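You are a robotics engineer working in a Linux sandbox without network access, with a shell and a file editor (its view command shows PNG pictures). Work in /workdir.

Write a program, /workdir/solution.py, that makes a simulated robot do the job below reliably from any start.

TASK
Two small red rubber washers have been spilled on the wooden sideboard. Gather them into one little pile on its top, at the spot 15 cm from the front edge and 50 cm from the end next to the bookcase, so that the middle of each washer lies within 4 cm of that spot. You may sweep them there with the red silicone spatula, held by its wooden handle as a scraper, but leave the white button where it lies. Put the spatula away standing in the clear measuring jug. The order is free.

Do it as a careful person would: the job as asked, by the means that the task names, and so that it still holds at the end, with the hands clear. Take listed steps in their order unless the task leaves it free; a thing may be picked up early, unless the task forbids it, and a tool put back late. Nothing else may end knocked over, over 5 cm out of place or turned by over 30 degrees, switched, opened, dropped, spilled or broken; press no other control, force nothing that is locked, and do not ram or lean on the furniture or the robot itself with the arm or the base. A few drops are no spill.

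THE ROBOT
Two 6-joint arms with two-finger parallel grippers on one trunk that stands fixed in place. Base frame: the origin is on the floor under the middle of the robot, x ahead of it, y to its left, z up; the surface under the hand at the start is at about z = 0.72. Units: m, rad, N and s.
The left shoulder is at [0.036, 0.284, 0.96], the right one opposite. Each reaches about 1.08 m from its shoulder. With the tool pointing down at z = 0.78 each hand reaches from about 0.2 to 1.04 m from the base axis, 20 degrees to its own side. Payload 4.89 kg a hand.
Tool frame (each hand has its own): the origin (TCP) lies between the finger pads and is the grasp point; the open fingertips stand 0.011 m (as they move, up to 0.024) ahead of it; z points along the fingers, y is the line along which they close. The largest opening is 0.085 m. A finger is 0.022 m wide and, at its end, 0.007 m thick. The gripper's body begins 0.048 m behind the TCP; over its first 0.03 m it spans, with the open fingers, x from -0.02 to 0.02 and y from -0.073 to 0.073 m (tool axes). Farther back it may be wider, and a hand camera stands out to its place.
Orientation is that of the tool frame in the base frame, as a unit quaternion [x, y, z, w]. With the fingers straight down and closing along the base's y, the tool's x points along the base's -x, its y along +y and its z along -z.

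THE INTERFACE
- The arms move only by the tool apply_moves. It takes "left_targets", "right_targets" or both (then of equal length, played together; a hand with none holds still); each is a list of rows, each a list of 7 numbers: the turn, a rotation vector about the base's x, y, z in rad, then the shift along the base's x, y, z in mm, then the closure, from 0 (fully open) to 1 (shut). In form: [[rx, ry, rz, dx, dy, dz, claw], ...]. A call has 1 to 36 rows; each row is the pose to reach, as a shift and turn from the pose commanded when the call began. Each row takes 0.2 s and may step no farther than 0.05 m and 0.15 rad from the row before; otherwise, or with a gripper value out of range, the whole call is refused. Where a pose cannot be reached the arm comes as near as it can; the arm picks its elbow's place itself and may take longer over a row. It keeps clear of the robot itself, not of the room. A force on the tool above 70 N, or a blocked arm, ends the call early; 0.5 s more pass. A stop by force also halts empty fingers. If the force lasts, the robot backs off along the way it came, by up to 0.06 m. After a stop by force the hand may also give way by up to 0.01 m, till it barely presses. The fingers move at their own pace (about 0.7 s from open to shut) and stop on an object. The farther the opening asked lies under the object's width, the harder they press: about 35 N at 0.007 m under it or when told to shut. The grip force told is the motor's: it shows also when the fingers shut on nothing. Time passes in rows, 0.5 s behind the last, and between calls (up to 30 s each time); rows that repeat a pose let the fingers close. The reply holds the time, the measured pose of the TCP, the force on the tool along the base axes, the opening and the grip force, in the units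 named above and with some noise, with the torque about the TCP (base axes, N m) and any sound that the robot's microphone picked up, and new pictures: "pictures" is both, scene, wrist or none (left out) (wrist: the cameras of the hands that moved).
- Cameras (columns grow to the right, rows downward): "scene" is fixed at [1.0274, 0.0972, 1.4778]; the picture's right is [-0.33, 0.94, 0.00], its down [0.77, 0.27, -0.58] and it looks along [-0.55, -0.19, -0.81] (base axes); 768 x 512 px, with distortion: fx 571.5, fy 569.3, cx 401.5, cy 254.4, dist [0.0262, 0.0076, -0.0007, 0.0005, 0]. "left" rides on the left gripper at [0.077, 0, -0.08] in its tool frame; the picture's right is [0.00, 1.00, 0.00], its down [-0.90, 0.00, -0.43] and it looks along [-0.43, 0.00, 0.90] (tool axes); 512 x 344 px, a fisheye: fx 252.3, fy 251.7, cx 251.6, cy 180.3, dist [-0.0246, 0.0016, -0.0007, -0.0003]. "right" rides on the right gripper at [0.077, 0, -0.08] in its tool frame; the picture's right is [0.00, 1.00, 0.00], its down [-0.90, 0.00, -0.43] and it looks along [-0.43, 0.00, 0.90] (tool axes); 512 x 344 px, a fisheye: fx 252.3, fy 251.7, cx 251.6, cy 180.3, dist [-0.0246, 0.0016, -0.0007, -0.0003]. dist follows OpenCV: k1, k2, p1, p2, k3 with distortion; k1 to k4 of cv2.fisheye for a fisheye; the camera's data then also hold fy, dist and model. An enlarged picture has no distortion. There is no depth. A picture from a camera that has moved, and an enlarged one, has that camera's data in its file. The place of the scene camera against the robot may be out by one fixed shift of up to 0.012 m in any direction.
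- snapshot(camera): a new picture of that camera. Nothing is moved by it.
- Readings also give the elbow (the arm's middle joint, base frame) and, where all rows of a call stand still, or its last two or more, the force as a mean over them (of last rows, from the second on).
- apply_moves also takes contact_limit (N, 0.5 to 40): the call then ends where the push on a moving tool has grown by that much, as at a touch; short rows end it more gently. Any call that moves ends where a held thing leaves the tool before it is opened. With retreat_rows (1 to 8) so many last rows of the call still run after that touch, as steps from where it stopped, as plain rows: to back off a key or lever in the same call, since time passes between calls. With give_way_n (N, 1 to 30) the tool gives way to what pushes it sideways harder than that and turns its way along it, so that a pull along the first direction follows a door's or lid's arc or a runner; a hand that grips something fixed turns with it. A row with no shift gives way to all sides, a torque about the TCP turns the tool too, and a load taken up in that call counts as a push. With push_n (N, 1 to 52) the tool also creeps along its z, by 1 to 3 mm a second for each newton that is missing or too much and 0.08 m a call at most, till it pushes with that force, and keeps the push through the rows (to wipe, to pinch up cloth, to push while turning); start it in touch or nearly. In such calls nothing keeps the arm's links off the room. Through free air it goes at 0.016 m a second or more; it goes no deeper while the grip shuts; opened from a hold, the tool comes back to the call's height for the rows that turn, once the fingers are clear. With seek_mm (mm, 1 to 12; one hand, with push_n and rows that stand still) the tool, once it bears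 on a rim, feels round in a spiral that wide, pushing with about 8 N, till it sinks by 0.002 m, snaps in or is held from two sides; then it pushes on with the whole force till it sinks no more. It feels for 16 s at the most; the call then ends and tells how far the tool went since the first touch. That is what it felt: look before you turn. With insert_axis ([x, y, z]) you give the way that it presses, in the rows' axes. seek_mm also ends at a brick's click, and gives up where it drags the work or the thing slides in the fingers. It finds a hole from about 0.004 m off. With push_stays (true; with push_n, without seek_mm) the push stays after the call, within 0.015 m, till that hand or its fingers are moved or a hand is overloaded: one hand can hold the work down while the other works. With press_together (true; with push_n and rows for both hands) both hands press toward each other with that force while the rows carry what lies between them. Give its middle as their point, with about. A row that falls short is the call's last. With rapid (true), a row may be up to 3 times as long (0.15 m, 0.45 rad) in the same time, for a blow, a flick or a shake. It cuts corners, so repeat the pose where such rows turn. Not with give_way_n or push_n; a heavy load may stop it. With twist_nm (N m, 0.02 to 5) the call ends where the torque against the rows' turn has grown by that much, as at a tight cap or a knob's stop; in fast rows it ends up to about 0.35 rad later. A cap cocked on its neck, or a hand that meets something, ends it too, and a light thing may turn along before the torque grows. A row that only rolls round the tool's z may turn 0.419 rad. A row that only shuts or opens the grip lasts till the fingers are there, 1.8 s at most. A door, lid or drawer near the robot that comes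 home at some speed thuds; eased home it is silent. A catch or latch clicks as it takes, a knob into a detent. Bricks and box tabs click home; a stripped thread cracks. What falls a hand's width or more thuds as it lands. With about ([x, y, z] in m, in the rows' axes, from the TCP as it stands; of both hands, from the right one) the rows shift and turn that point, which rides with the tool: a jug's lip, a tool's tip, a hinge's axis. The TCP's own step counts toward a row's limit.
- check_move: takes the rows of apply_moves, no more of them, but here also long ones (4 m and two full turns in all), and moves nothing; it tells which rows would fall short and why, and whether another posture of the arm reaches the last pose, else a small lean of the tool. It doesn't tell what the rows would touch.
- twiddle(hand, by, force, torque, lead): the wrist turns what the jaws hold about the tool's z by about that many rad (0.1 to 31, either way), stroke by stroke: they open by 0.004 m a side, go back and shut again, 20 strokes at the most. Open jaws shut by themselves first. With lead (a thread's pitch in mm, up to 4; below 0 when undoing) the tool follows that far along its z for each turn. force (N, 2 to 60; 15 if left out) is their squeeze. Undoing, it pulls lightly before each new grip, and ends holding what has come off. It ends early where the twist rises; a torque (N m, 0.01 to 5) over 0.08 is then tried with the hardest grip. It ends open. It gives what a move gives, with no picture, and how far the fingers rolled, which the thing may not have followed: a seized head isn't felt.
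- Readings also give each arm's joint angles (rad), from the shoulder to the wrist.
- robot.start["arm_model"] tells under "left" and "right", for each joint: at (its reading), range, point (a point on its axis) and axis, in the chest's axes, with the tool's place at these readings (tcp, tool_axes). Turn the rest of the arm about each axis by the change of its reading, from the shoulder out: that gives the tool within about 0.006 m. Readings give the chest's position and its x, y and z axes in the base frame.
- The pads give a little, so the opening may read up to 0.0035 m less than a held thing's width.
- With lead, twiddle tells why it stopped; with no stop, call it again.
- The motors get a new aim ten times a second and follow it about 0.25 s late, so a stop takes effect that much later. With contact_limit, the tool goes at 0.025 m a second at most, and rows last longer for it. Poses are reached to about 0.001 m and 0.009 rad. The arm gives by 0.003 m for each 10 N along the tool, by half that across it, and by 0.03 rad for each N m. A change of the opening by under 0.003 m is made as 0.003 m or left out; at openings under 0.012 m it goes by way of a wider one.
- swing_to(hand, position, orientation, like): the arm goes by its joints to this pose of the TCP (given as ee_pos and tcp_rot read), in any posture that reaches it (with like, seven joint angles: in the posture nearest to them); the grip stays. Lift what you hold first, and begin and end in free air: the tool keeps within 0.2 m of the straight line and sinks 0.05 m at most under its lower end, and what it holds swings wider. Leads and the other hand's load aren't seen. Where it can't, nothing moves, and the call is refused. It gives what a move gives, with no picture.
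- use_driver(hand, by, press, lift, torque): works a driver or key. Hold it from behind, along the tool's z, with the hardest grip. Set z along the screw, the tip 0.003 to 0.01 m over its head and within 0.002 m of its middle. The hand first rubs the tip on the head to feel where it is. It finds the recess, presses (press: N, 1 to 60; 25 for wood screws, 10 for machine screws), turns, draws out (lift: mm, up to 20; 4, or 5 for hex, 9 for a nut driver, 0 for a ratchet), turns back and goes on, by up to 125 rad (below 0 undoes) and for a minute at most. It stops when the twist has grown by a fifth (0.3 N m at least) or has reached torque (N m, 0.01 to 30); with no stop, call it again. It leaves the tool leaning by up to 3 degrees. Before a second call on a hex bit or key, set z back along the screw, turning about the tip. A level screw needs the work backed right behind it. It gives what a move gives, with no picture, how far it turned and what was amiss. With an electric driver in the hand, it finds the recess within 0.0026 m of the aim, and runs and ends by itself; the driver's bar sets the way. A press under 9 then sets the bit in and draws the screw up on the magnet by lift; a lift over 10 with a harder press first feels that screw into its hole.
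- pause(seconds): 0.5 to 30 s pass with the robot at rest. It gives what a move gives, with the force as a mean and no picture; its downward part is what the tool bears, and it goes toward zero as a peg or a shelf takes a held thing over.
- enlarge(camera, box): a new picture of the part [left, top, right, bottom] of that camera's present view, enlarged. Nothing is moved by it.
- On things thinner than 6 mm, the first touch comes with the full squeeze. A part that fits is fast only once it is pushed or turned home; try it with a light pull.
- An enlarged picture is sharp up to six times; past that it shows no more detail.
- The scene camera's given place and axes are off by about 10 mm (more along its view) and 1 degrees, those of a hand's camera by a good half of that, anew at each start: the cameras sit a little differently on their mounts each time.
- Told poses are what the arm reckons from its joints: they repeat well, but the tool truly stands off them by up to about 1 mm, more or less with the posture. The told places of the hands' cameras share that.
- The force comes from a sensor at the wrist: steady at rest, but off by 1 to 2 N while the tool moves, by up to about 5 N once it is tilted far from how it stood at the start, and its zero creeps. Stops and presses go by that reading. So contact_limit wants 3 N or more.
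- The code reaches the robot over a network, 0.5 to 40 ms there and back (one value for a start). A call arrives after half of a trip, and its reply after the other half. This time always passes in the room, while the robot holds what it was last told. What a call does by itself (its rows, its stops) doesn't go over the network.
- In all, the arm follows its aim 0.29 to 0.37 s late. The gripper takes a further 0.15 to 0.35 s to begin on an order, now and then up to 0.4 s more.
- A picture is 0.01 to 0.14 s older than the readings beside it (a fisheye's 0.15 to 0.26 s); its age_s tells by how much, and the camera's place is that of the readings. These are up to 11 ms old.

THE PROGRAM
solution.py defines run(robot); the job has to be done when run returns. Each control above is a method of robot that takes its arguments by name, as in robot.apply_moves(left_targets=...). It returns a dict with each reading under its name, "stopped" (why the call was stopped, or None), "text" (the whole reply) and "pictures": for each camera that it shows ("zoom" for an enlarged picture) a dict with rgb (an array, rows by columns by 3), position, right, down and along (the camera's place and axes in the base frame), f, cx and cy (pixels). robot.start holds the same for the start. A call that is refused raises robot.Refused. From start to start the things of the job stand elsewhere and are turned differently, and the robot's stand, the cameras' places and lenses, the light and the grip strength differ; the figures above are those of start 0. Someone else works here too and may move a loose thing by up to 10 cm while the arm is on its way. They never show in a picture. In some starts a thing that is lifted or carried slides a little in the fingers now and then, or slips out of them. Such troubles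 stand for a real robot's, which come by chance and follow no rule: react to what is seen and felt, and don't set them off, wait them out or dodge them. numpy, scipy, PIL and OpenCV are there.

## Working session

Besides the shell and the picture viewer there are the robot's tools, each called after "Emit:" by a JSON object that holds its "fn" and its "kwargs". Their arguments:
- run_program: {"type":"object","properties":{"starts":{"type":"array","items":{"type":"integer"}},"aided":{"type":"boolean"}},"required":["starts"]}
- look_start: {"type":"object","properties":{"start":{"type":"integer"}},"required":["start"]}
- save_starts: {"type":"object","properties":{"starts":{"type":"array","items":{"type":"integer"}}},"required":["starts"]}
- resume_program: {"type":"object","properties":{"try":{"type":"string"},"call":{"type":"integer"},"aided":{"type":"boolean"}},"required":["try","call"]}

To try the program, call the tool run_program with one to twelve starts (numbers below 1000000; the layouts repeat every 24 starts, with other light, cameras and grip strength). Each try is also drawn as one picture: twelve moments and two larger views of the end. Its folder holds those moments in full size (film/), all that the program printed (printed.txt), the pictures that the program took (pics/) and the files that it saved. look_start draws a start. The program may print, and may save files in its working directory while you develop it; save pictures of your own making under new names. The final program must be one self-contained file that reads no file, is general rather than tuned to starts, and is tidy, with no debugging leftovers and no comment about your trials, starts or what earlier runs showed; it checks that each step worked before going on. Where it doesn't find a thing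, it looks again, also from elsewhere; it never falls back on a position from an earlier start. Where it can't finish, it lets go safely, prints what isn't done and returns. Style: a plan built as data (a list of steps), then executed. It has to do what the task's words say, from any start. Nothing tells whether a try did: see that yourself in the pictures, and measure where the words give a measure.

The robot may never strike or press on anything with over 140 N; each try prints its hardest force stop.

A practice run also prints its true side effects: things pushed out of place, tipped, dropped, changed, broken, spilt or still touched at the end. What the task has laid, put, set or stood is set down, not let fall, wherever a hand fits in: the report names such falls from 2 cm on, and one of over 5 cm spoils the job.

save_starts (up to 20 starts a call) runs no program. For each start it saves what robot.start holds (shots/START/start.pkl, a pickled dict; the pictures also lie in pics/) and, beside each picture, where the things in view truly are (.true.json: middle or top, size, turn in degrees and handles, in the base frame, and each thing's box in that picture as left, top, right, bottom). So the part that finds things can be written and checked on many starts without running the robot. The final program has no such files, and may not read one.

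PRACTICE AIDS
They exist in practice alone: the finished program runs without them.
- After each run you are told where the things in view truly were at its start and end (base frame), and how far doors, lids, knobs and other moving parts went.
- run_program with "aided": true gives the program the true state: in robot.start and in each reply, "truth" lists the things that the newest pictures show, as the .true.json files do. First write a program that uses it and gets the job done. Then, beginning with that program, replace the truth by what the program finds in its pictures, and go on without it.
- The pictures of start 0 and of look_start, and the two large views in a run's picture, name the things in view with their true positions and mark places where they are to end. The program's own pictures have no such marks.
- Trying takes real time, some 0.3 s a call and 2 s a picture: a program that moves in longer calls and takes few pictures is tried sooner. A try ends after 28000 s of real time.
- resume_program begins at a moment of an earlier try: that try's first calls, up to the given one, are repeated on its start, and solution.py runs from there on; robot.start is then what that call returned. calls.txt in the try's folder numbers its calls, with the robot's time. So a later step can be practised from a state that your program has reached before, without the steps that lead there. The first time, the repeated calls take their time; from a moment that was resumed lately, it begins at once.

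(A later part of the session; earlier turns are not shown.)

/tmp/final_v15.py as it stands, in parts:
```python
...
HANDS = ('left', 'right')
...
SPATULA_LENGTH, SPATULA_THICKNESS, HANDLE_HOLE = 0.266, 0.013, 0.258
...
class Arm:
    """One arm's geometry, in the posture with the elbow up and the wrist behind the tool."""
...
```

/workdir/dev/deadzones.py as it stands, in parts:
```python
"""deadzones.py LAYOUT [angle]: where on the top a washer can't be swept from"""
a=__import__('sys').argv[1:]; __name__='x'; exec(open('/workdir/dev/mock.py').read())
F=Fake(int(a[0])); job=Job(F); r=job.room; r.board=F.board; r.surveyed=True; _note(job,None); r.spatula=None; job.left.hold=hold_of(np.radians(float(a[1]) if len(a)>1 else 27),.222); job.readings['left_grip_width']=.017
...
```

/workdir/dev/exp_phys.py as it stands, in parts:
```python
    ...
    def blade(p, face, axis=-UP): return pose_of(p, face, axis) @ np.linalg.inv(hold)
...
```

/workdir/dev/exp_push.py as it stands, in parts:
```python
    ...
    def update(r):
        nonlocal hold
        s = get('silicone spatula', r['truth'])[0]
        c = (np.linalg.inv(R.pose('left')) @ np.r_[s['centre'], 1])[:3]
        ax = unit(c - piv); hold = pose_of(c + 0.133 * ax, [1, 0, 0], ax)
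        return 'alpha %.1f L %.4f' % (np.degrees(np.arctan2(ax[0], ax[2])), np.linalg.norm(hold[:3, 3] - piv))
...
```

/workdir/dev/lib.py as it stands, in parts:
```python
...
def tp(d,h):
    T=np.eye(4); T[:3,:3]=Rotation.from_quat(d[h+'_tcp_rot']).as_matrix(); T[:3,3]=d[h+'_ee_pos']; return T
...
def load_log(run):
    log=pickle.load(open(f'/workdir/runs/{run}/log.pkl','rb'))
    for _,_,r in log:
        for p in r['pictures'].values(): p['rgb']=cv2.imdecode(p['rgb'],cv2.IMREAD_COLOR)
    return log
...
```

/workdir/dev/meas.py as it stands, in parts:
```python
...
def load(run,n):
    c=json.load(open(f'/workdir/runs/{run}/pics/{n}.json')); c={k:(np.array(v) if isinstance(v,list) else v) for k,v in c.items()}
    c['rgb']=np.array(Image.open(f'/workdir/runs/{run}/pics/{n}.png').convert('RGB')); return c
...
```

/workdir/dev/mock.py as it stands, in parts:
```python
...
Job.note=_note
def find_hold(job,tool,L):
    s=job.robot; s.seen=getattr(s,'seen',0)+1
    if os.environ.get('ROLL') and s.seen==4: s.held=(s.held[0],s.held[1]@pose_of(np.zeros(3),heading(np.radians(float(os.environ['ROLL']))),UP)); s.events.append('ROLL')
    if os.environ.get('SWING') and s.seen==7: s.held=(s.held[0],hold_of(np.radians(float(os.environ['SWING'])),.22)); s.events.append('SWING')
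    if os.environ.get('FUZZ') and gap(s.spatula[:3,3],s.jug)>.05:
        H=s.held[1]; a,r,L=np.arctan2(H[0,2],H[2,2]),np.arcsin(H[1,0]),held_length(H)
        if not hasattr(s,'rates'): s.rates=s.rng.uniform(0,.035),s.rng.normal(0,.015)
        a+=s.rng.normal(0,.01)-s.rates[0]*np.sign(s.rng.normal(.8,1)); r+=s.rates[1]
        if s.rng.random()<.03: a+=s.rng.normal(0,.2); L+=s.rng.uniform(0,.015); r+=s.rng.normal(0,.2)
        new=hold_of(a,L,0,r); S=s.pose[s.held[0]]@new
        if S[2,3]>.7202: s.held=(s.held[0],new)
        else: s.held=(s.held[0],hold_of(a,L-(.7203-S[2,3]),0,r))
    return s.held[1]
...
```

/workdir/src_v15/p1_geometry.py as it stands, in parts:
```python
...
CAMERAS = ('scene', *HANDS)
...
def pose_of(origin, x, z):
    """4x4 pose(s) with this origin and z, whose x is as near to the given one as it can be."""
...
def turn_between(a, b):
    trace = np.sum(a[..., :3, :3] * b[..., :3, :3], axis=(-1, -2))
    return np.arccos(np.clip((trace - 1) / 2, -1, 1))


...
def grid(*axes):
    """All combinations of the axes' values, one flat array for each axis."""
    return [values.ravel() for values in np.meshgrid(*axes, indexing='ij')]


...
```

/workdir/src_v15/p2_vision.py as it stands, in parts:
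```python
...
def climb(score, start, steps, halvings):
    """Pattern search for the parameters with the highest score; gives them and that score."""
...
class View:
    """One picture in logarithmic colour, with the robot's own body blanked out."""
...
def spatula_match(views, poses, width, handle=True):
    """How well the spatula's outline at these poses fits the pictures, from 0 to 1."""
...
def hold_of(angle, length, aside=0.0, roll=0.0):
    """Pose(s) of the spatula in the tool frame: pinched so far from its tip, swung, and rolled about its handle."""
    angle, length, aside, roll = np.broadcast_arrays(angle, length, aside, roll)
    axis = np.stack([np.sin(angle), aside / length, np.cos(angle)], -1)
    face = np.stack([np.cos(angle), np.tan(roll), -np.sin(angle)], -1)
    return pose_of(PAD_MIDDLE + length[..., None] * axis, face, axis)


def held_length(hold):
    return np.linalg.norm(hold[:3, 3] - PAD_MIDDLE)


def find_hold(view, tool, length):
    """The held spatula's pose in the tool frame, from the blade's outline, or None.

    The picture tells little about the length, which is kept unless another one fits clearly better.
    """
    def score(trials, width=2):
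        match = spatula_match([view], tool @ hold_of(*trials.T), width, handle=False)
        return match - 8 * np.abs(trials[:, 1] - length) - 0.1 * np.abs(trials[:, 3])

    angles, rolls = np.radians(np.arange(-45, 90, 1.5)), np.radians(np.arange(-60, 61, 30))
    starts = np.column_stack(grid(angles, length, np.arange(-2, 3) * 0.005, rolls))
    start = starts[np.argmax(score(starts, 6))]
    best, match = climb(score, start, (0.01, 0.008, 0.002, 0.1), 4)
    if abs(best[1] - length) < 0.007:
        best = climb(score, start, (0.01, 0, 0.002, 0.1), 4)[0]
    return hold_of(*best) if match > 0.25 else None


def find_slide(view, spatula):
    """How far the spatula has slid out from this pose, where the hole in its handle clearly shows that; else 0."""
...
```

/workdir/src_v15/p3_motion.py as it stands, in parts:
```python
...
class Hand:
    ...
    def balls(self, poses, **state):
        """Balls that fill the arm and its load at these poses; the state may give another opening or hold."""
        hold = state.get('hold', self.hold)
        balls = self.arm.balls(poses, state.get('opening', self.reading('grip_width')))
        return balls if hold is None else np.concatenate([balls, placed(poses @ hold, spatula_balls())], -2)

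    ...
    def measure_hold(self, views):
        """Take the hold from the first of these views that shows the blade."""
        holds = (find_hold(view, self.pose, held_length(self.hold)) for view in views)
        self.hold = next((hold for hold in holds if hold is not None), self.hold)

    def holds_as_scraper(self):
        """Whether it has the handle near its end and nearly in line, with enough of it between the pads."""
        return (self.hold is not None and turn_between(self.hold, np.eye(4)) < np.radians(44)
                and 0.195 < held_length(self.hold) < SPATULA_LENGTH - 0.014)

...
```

```bash
cd /workdir && cat > /tmp/hold239.py <<'E'
exec(open('/workdir/dev/lib.py').read())
from PIL import Image
np.set_printoptions(precision=3,suppress=True,linewidth=200)
def pic(run,name):
    d=json.load(open(f'runs/{run}/pics/{name}.json')); d={k:(np.array(v) if isinstance(v,list) else v) for k,v in d.items()}
    d['rgb']=np.array(Image.open(f'runs/{run}/pics/{name}.png').convert('RGB')); return d
st=pickle.load(open('shots/23/start.pkl','rb')); p=st['pictures']['left']
cam=np.linalg.inv(tp(st,'left'))@pose_of(p['position'],p['right'],p['along'])
E={c:np.zeros(6) for c in CAMERAS}
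def describe(H): return None if H is None else 'angle %.0f len %.3f aside %.3f roll %.0f turn %.0f'%(np.degrees(np.arctan2(H[0,2],H[2,2])),held_length(H),H[1,3],np.degrees(np.arcsin(H[1,0])),np.degrees(turn_between(H,np.eye(4))))
d=pic('048_start239','053_left'); tool=pose_of(d['position'],d['right'],d['along'])@np.linalg.inv(cam)
v=View('left',d,E,np.empty((0,4))); H=find_hold(v,tool,.222); print('hand',describe(H),'slide',find_slide(v,tool@(hold_of(.47,.222) if H is None else H)))
print('scene',describe(find_hold(View('scene',pic('048_start239','054_scene'),E,np.empty((0,4))),tool,.222)))
S=np.column_stack(grid(np.radians(np.arange(-10,60,1.5)),(.222,.24,.255),np.arange(-.07,.071,.005),np.radians([-30,0,30])))
m=spatula_match([v],tool@hold_of(*S.T),6,handle=False); b,m=climb(lambda t:spatula_match([v],tool@hold_of(*t.T),2,handle=False),S[np.argmax(m)],(.01,.008,.002,.1),4); print('wide',describe(hold_of(*b)),round(m,2))
E
OMP_NUM_THREADS=1 python3 /tmp/hold239.py; sed -n '/^def climb/,/^def /p' src/p2_vision.py | head -16; grep -n "def views_of" -A8 dev/lib.py; ls -d runs/0{36,37,40}_start*/log.pkl | wc -l
```

```text
hand None slide 0.03000000000000004
scene None
wide angle 14 len 0.248 aside -0.064 roll 8 turn 21 0.49
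def climb(score, start, steps, halvings):
    """Pattern search for the parameters with the highest score; gives them and that score."""
    moves = np.array(sorted(itertools.product((-1, 0, 1), repeat=len(steps)), key=np.count_nonzero))
    best = np.asarray(start, float)
    for halving in range(halvings + 1):
        for _ in range(8):
            trials = best + moves * np.multiply(steps, 0.5 ** halving)
            scores = score(trials)
            best = trials[np.argmax(scores)]
            if np.argmax(scores) == 0:
                break
    return best, scores.max()


class View:
    """One picture in logarithmic colour, with the robot's own body blanked out."""
19:def views_of(log,errors):
20-    out=[]; d={}
21-    for i,(n,k,r) in enumerate(log):
22-        d.update(r)
23-        if r['pictures']:
24-            body=np.vstack([Arm(h,log[0][2]).balls(tp(d,h),d[h+'_grip_width']) for h in HANDS])
25-            for c,p in r['pictures'].items():
26-                v=View(c,p,errors,body); v.call=i; v.reply=dict(d); out.append(v)
27-    return out
36
```

```bash
cd /workdir && python3 - <<'E'
def sub(p,old,new):
    s=open(p).read(); assert s.count(old)==1,(p,old,s.count(old)); open(p,'w').write(s.replace(old,new))
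sub('src/p2_vision.py','''def find_hold(view, tool, length):
    """The held spatula's pose in the tool frame, from the blade's outline, or None.
''','''def find_hold(view, tool, length, askew):
    """The held spatula's pose in the tool frame, from the blade's outline up to so far askew, or None.
''')
sub('src/p2_vision.py','np.arange(-2, 3) * 0.005, rolls))','np.arange(-askew, askew + 0.001, 0.005), rolls))')
sub('src/p3_motion.py','''        """Take the hold from the first of these views that shows the blade."""
        holds = (find_hold(view, self.pose, held_length(self.hold)) for view in views)
''','''        """Take the hold from the first of these views that shows the blade: in line, or else far askew."""
        searches = [(view, 0.01) for view in views] + [(views[0], 0.08)]
        holds = (find_hold(view, self.pose, held_length(self.hold), askew) for view, askew in searches)
''')
sub('src/p3_motion.py','''                and 0.195 < held_length(self.hold) < SPATULA_LENGTH - 0.014)''','''                and abs(self.hold[1, 3]) < 0.03 and 0.195 < held_length(self.hold) < SPATULA_LENGTH - 0.014)''')
sub('dev/mock.py','def find_hold(job,tool,L):','def find_hold(job,tool,L,askew):')
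E
sed -i 's/find_hold(v,tool,.222)/find_hold(v,tool,.222,.08)/; s/,tool,.222)))$/,tool,.222,.01)))/' /tmp/hold239.py; OMP_NUM_THREADS=1 python3 /tmp/hold239.py
cat > /tmp/replay.py <<'E'
exec(open('/workdir/dev/lib.py').read())
def describe(H): return None if H is None else 'a%.0f L%.3f y%.3f r%.0f'%(np.degrees(np.arctan2(H[0,2],H[2,2])),held_length(H),H[1,3],np.degrees(np.arcsin(H[1,0])))
for run in sys.argv[1:]:
    log=load_log(run); d={}; n=0; ys=[0]; out=[]
    for i,(name,k,r) in enumerate(log):
        d.update(r); st=r.get('state')
        if name!='snapshot' or k['camera']!='left' or not st or st['holds'][0] is None or 'look' not in r['stack']: continue
        H=st['holds'][0]
        if turn_between(H,np.eye(4))>np.radians(44) or held_length(H)<.195: continue
        n+=1; tool=tp(d,'left'); body=np.vstack([Arm(h,log[0][2]).balls(tp(d,h),d[h+'_grip_width']) for h in HANDS]); ys.append(abs(H[1,3]))
        nxt=next((q['state']['holds'][0] for _,_,q in log[i+2:] if q.get('state')),None)
        if nxt is not None and not np.allclose(nxt,H): continue
        v=View('left',r['pictures']['left'],st['errors'],body)
        if find_hold(v,tool,held_length(H),.01) is not None: continue
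        t=time.process_time(); W=find_hold(v,tool,held_length(H),.08)
        out.append(f"{i}:{r['stack'][0][:5]} was {describe(H)} wide {describe(W)} {time.process_time()-t:.1f}s")
    print(run,n,'maxy %.3f'%max(ys),out,flush=True)
E
R=$(cd runs; ls -d 0{36,37,40}_start*); export OMP_NUM_THREADS=1; (python3 /tmp/replay.py $(echo "$R" | head -18) > /tmp/r1.txt 2>&1 & python3 /tmp/replay.py $(echo "$R" | tail -18) > /tmp/r2.txt 2>&1; wait); cat /tmp/r1.txt /tmp/r2.txt | cut -c1-330
```

```text
hand angle 15 len 0.230 aside -0.058 roll 15 turn 25 slide 0.02000000000000003
scene None
wide angle 14 len 0.248 aside -0.064 roll 8 turn 21 0.49
036_start168 21 maxy 0.004 []
036_start169 23 maxy 0.001 ['154:stand was a35 L0.221 y0.000 r-0 wide None 0.7s']
036_start170 57 maxy 0.021 ['264:stand was a16 L0.222 y0.001 r0 wide None 0.7s']
036_start171 41 maxy 0.001 ['170:stand was a16 L0.221 y0.001 r0 wide None 0.6s']
036_start172 29 maxy 0.001 ['147:stand was a25 L0.220 y0.001 r0 wide None 0.9s']
036_start173 39 maxy 0.001 ['179:stand was a26 L0.224 y-0.001 r0 wide None 0.6s']
036_start174 19 maxy 0.003 []
036_start175 19 maxy 0.002 []
036_start176 30 maxy 0.003 ['272:stand was a27 L0.222 y0.003 r0 wide None 0.8s']
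036_start177 20 maxy 0.001 ['108:stand was a24 L0.221 y0.001 r0 wide None 0.6s']
036_start178 15 maxy 0.002 ['90:stand was a30 L0.209 y0.001 r0 wide None 0.6s']
036_start179 23 maxy 0.002 ['115:stand was a24 L0.222 y0.001 r0 wide None 0.6s']
037_start180 26 maxy 0.002 ['121:stand was a32 L0.222 y-0.001 r0 wide None 0.6s']
037_start181 17 maxy 0.003 ['195:stand was a27 L0.222 y0.003 r-5 wide None 0.6s']
037_start182 36 maxy 0.002 []
037_start183 41 maxy 0.011 ['196:stand was a6 L0.225 y0.001 r1 wide None 0.6s']
037_start184 20 maxy 0.002 ['103:stand was a33 L0.219 y0.002 r1 wide None 0.6s']
037_start185 25 maxy 0.003 ['120:stand was a27 L0.223 y0.003 r0 wide None 0.6s']
037_start186 32 maxy 0.003 ['162:stand was a28 L0.224 y0.001 r-3 wide None 0.8s']
037_start187 32 maxy 0.003 ['141:stand was a36 L0.223 y0.002 r0 wide None 0.7s']
037_start188 27 maxy 0.002 ['128:stand was a20 L0.223 y-0.000 r-1 wide None 0.6s']
037_start189 29 maxy 0.003 []
037_start190 55 maxy 0.002 []
037_start191 25 maxy 0.002 ['158:stand was a23 L0.231 y0.001 r1 wide None 0.6s']
040_start192 22 maxy 0.003 []
040_start193 30 maxy 0.002 ['138:stand was a32 L0.222 y0.001 r-0 wide None 0.9s']
040_start194 36 maxy 0.003 ['215:stand was a22 L0.219 y0.001 r0 wide None 0.8s']
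040_start195 38 maxy 0.002 ['170:stand was a12 L0.223 y-0.001 r0 wide None 0.6s']
040_start196 34 maxy 0.005 ['221:stand was a27 L0.222 y0.005 r-5 wide None 0.6s']
040_start197 35 maxy 0.001 ['150:stand was a14 L0.224 y-0.001 r0 wide None 0.6s']
040_start198 21 maxy 0.002 ['107:stand was a35 L0.222 y-0.001 r0 wide None 0.6s']
040_start199 18 maxy 0.003 []
040_start200 32 maxy 0.002 ['207:stand was a39 L0.238 y0.001 r0 wide None 0.6s']
040_start201 20 maxy 0.002 ['106:stand was a35 L0.215 y0.001 r1 wide None 0.7s']
040_start202 17 maxy 0.001 ['97:stand was a35 L0.219 y-0.000 r0 wide None 0.6s']
040_start203 27 maxy 0.001 ['248:stand was a27 L0.222 y0.000 r4 wide None 0.6s']
```

```bash
cd /workdir && ls && cmp solution.py /tmp/final_v15.py && echo same && diff -r src src_v15; cat dev/build.sh; wc solution.py
```

```text
dev
pics
runs
shots
solution.py
src
src_v1
src_v10
src_v11
src_v12
src_v13
src_v14
src_v15
src_v2
src_v3
src_v4
src_v5
src_v6
src_v7
src_v8
src_v9
start0
tab.py
same
diff -r src/p2_vision.py src_v15/p2_vision.py
317,318c317,318
< def find_hold(view, tool, length, askew):
<     """The held spatula's pose in the tool frame, from the blade's outline up to so far askew, or None.
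---
> def find_hold(view, tool, length):
>     """The held spatula's pose in the tool frame, from the blade's outline, or None.
327c327
<     starts = np.column_stack(grid(angles, length, np.arange(-askew, askew + 0.001, 0.005), rolls))
---
>     starts = np.column_stack(grid(angles, length, np.arange(-2, 3) * 0.005, rolls))
diff -r src/p3_motion.py src_v15/p3_motion.py
254,256c254,255
<         """Take the hold from the first of these views that shows the blade: in line, or else far askew."""
<         searches = [(view, 0.01) for view in views] + [(views[0], 0.08)]
<         holds = (find_hold(view, self.pose, held_length(self.hold), askew) for view, askew in searches)
---
>         """Take the hold from the first of these views that shows the blade."""
>         holds = (find_hold(view, self.pose, held_length(self.hold)) for view in views)
262c261
<                 and abs(self.hold[1, 3]) < 0.03 and 0.195 < held_length(self.hold) < SPATULA_LENGTH - 0.014)
---
>                 and 0.195 < held_length(self.hold) < SPATULA_LENGTH - 0.014)
cd /workdir; cat src/p*.py > solution.py; [ "$1" = final ] || cat dev/rec.py >> solution.py; python3 -c "exec(open('/workdir/solution.py').read())"
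 1765 10744 89251 solution.py
```

```bash
cd /workdir && export OMP_NUM_THREADS=1 && awk 'length>120{print FILENAME": "FNR}' src/p*.py; sed -n 312,350p src/p2_vision.py; sed -n 245,270p src/p3_motion.py; cat dev/mockall.sh dev/mocksum.sh
```

```text
def held_length(hold):
    return np.linalg.norm(hold[:3, 3] - PAD_MIDDLE)


def find_hold(view, tool, length, askew):
    """The held spatula's pose in the tool frame, from the blade's outline up to so far askew, or None.

    The picture tells little about the length, which is kept unless another one fits clearly better.
    """
    def score(trials, width=2):
        match = spatula_match([view], tool @ hold_of(*trials.T), width, handle=False)
        return match - 8 * np.abs(trials[:, 1] - length) - 0.1 * np.abs(trials[:, 3])

    angles, rolls = np.radians(np.arange(-45, 90, 1.5)), np.radians(np.arange(-60, 61, 30))
    starts = np.column_stack(grid(angles, length, np.arange(-askew, askew + 0.001, 0.005), rolls))
    start = starts[np.argmax(score(starts, 6))]
    best, match = climb(score, start, (0.01, 0.008, 0.002, 0.1), 4)
    if abs(best[1] - length) < 0.007:
        best = climb(score, start, (0.01, 0, 0.002, 0.1), 4)[0]
    return hold_of(*best) if match > 0.25 else None


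def find_slide(view, spatula):
    """How far the spatula has slid out from this pose, where the hole in its handle clearly shows that; else 0."""
    view = View(view.camera, view.picture, view.errors, np.empty((0, 4)))
    slide, aside = grid(np.arange(-0.015, 0.045, 0.001), np.arange(-0.004, 0.0045, 0.0005))
    middles = np.column_stack([np.full_like(slide, 0.004), aside, slide - HANDLE_HOLE])[:, None]
    circle = heading(np.linspace(0, 2 * np.pi, 16, endpoint=False))[:, ::-1]
    hole, around = (view.sample(carry(spatula, middles + radius * circle)) for radius in (0.0012, 0.0046))
    wood = around.mean(1)
    unevenness = np.linalg.norm(around - wood[:, None], axis=-1).mean(1)
    contrast = np.linalg.norm(hole.mean(1) - wood, axis=-1)
    clearness = (wood @ GREEN < -0.15) * np.nan_to_num(contrast / (unevenness + 0.1))
    best = np.argmax(clearness)
    return slide[best] if clearness[best] > 2.5 and slide[best] > 0.008 else 0


def silhouette(view, corners):
        if opening != self.opening:
            self.opening = opening
            self._play(np.zeros((2, 6)))

    def pinches(self):
        """Whether the fingers stand as far apart as the handle is wide."""
        return abs(self.reading('grip_width') - 2 * HANDLE_HALF_WIDTH) < 0.007

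    def measure_hold(self, views):
        """Take the hold from the first of these views that shows the blade: in line, or else far askew."""
        searches = [(view, 0.01) for view in views] + [(views[0], 0.08)]
        holds = (find_hold(view, self.pose, held_length(self.hold), askew) for view, askew in searches)
        self.hold = next((hold for hold in holds if hold is not None), self.hold)

    def holds_as_scraper(self):
        """Whether it has the handle near its end and nearly in line, with enough of it between the pads."""
        return (self.hold is not None and turn_between(self.hold, np.eye(4)) < np.radians(44)
                and abs(self.hold[1, 3]) < 0.03 and 0.195 < held_length(self.hold) < SPATULA_LENGTH - 0.014)

    def _play(self, rows, **options):
        rows = np.column_stack([rows, np.full(len(rows), 1 - self.opening / FULL_OPENING)]).tolist()
        return self.job.call('apply_moves', **{f'{self.name}_targets': rows}, **options)['stopped']


cd /workdir; export OMP_NUM_THREADS=1; (python3 dev/mock.py $(seq 0 11 | sed "s/$/$1/") > /tmp/m1a.txt &  python3 dev/mock.py $(seq 12 23 | sed "s/$/$1/") > /tmp/m1b.txt; wait); cat /tmp/m1a.txt /tmp/m1b.txt | sed 's/|.*L0.22[0-9]/|/' | cut -c1-${2:-170}
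cat /tmp/m1a.txt /tmp/m1b.txt | awk '{h+=$4; r+=$6; a+=$8; b+=$9; l=l" "$8} END {print "hold",h/NR,"risk",r/NR,"over flat",a/NR,"upright",b/NR; print l}'; grep -h "Trying\|Not done\|Error" /tmp/m1a.txt /tmp/m1b.txt | cut -c1-250
```

```bash
cd /workdir && export OMP_NUM_THREADS=1 && cp solution.py /tmp/keep_solution.py && timeout 560 sh dev/mockall.sh >/dev/null; sh dev/mocksum.sh; cmp solution.py /tmp/final_v15.py
```

```text
hold 156.958 risk 0.929167 over flat 0.483333 upright 1.85417
 1.0 1.4 0.0 0.0 0.4 0.0 0.4 0.4 0.0 0.0 0.0 0.0 0.0 0.0 2.8 0.0 2.8 1.0 0.4 0.0 0.6 0.0 0.0 0.4
```

```bash
cd /workdir && cp -r src src_v16 && sh dev/build.sh final && cp solution.py /tmp/final_v16.py && grep -n -i "truth\|open(\|pickle\|TODO\|debug" solution.py; wc solution.py
```

```text
 1766 10775 89442 solution.py
```

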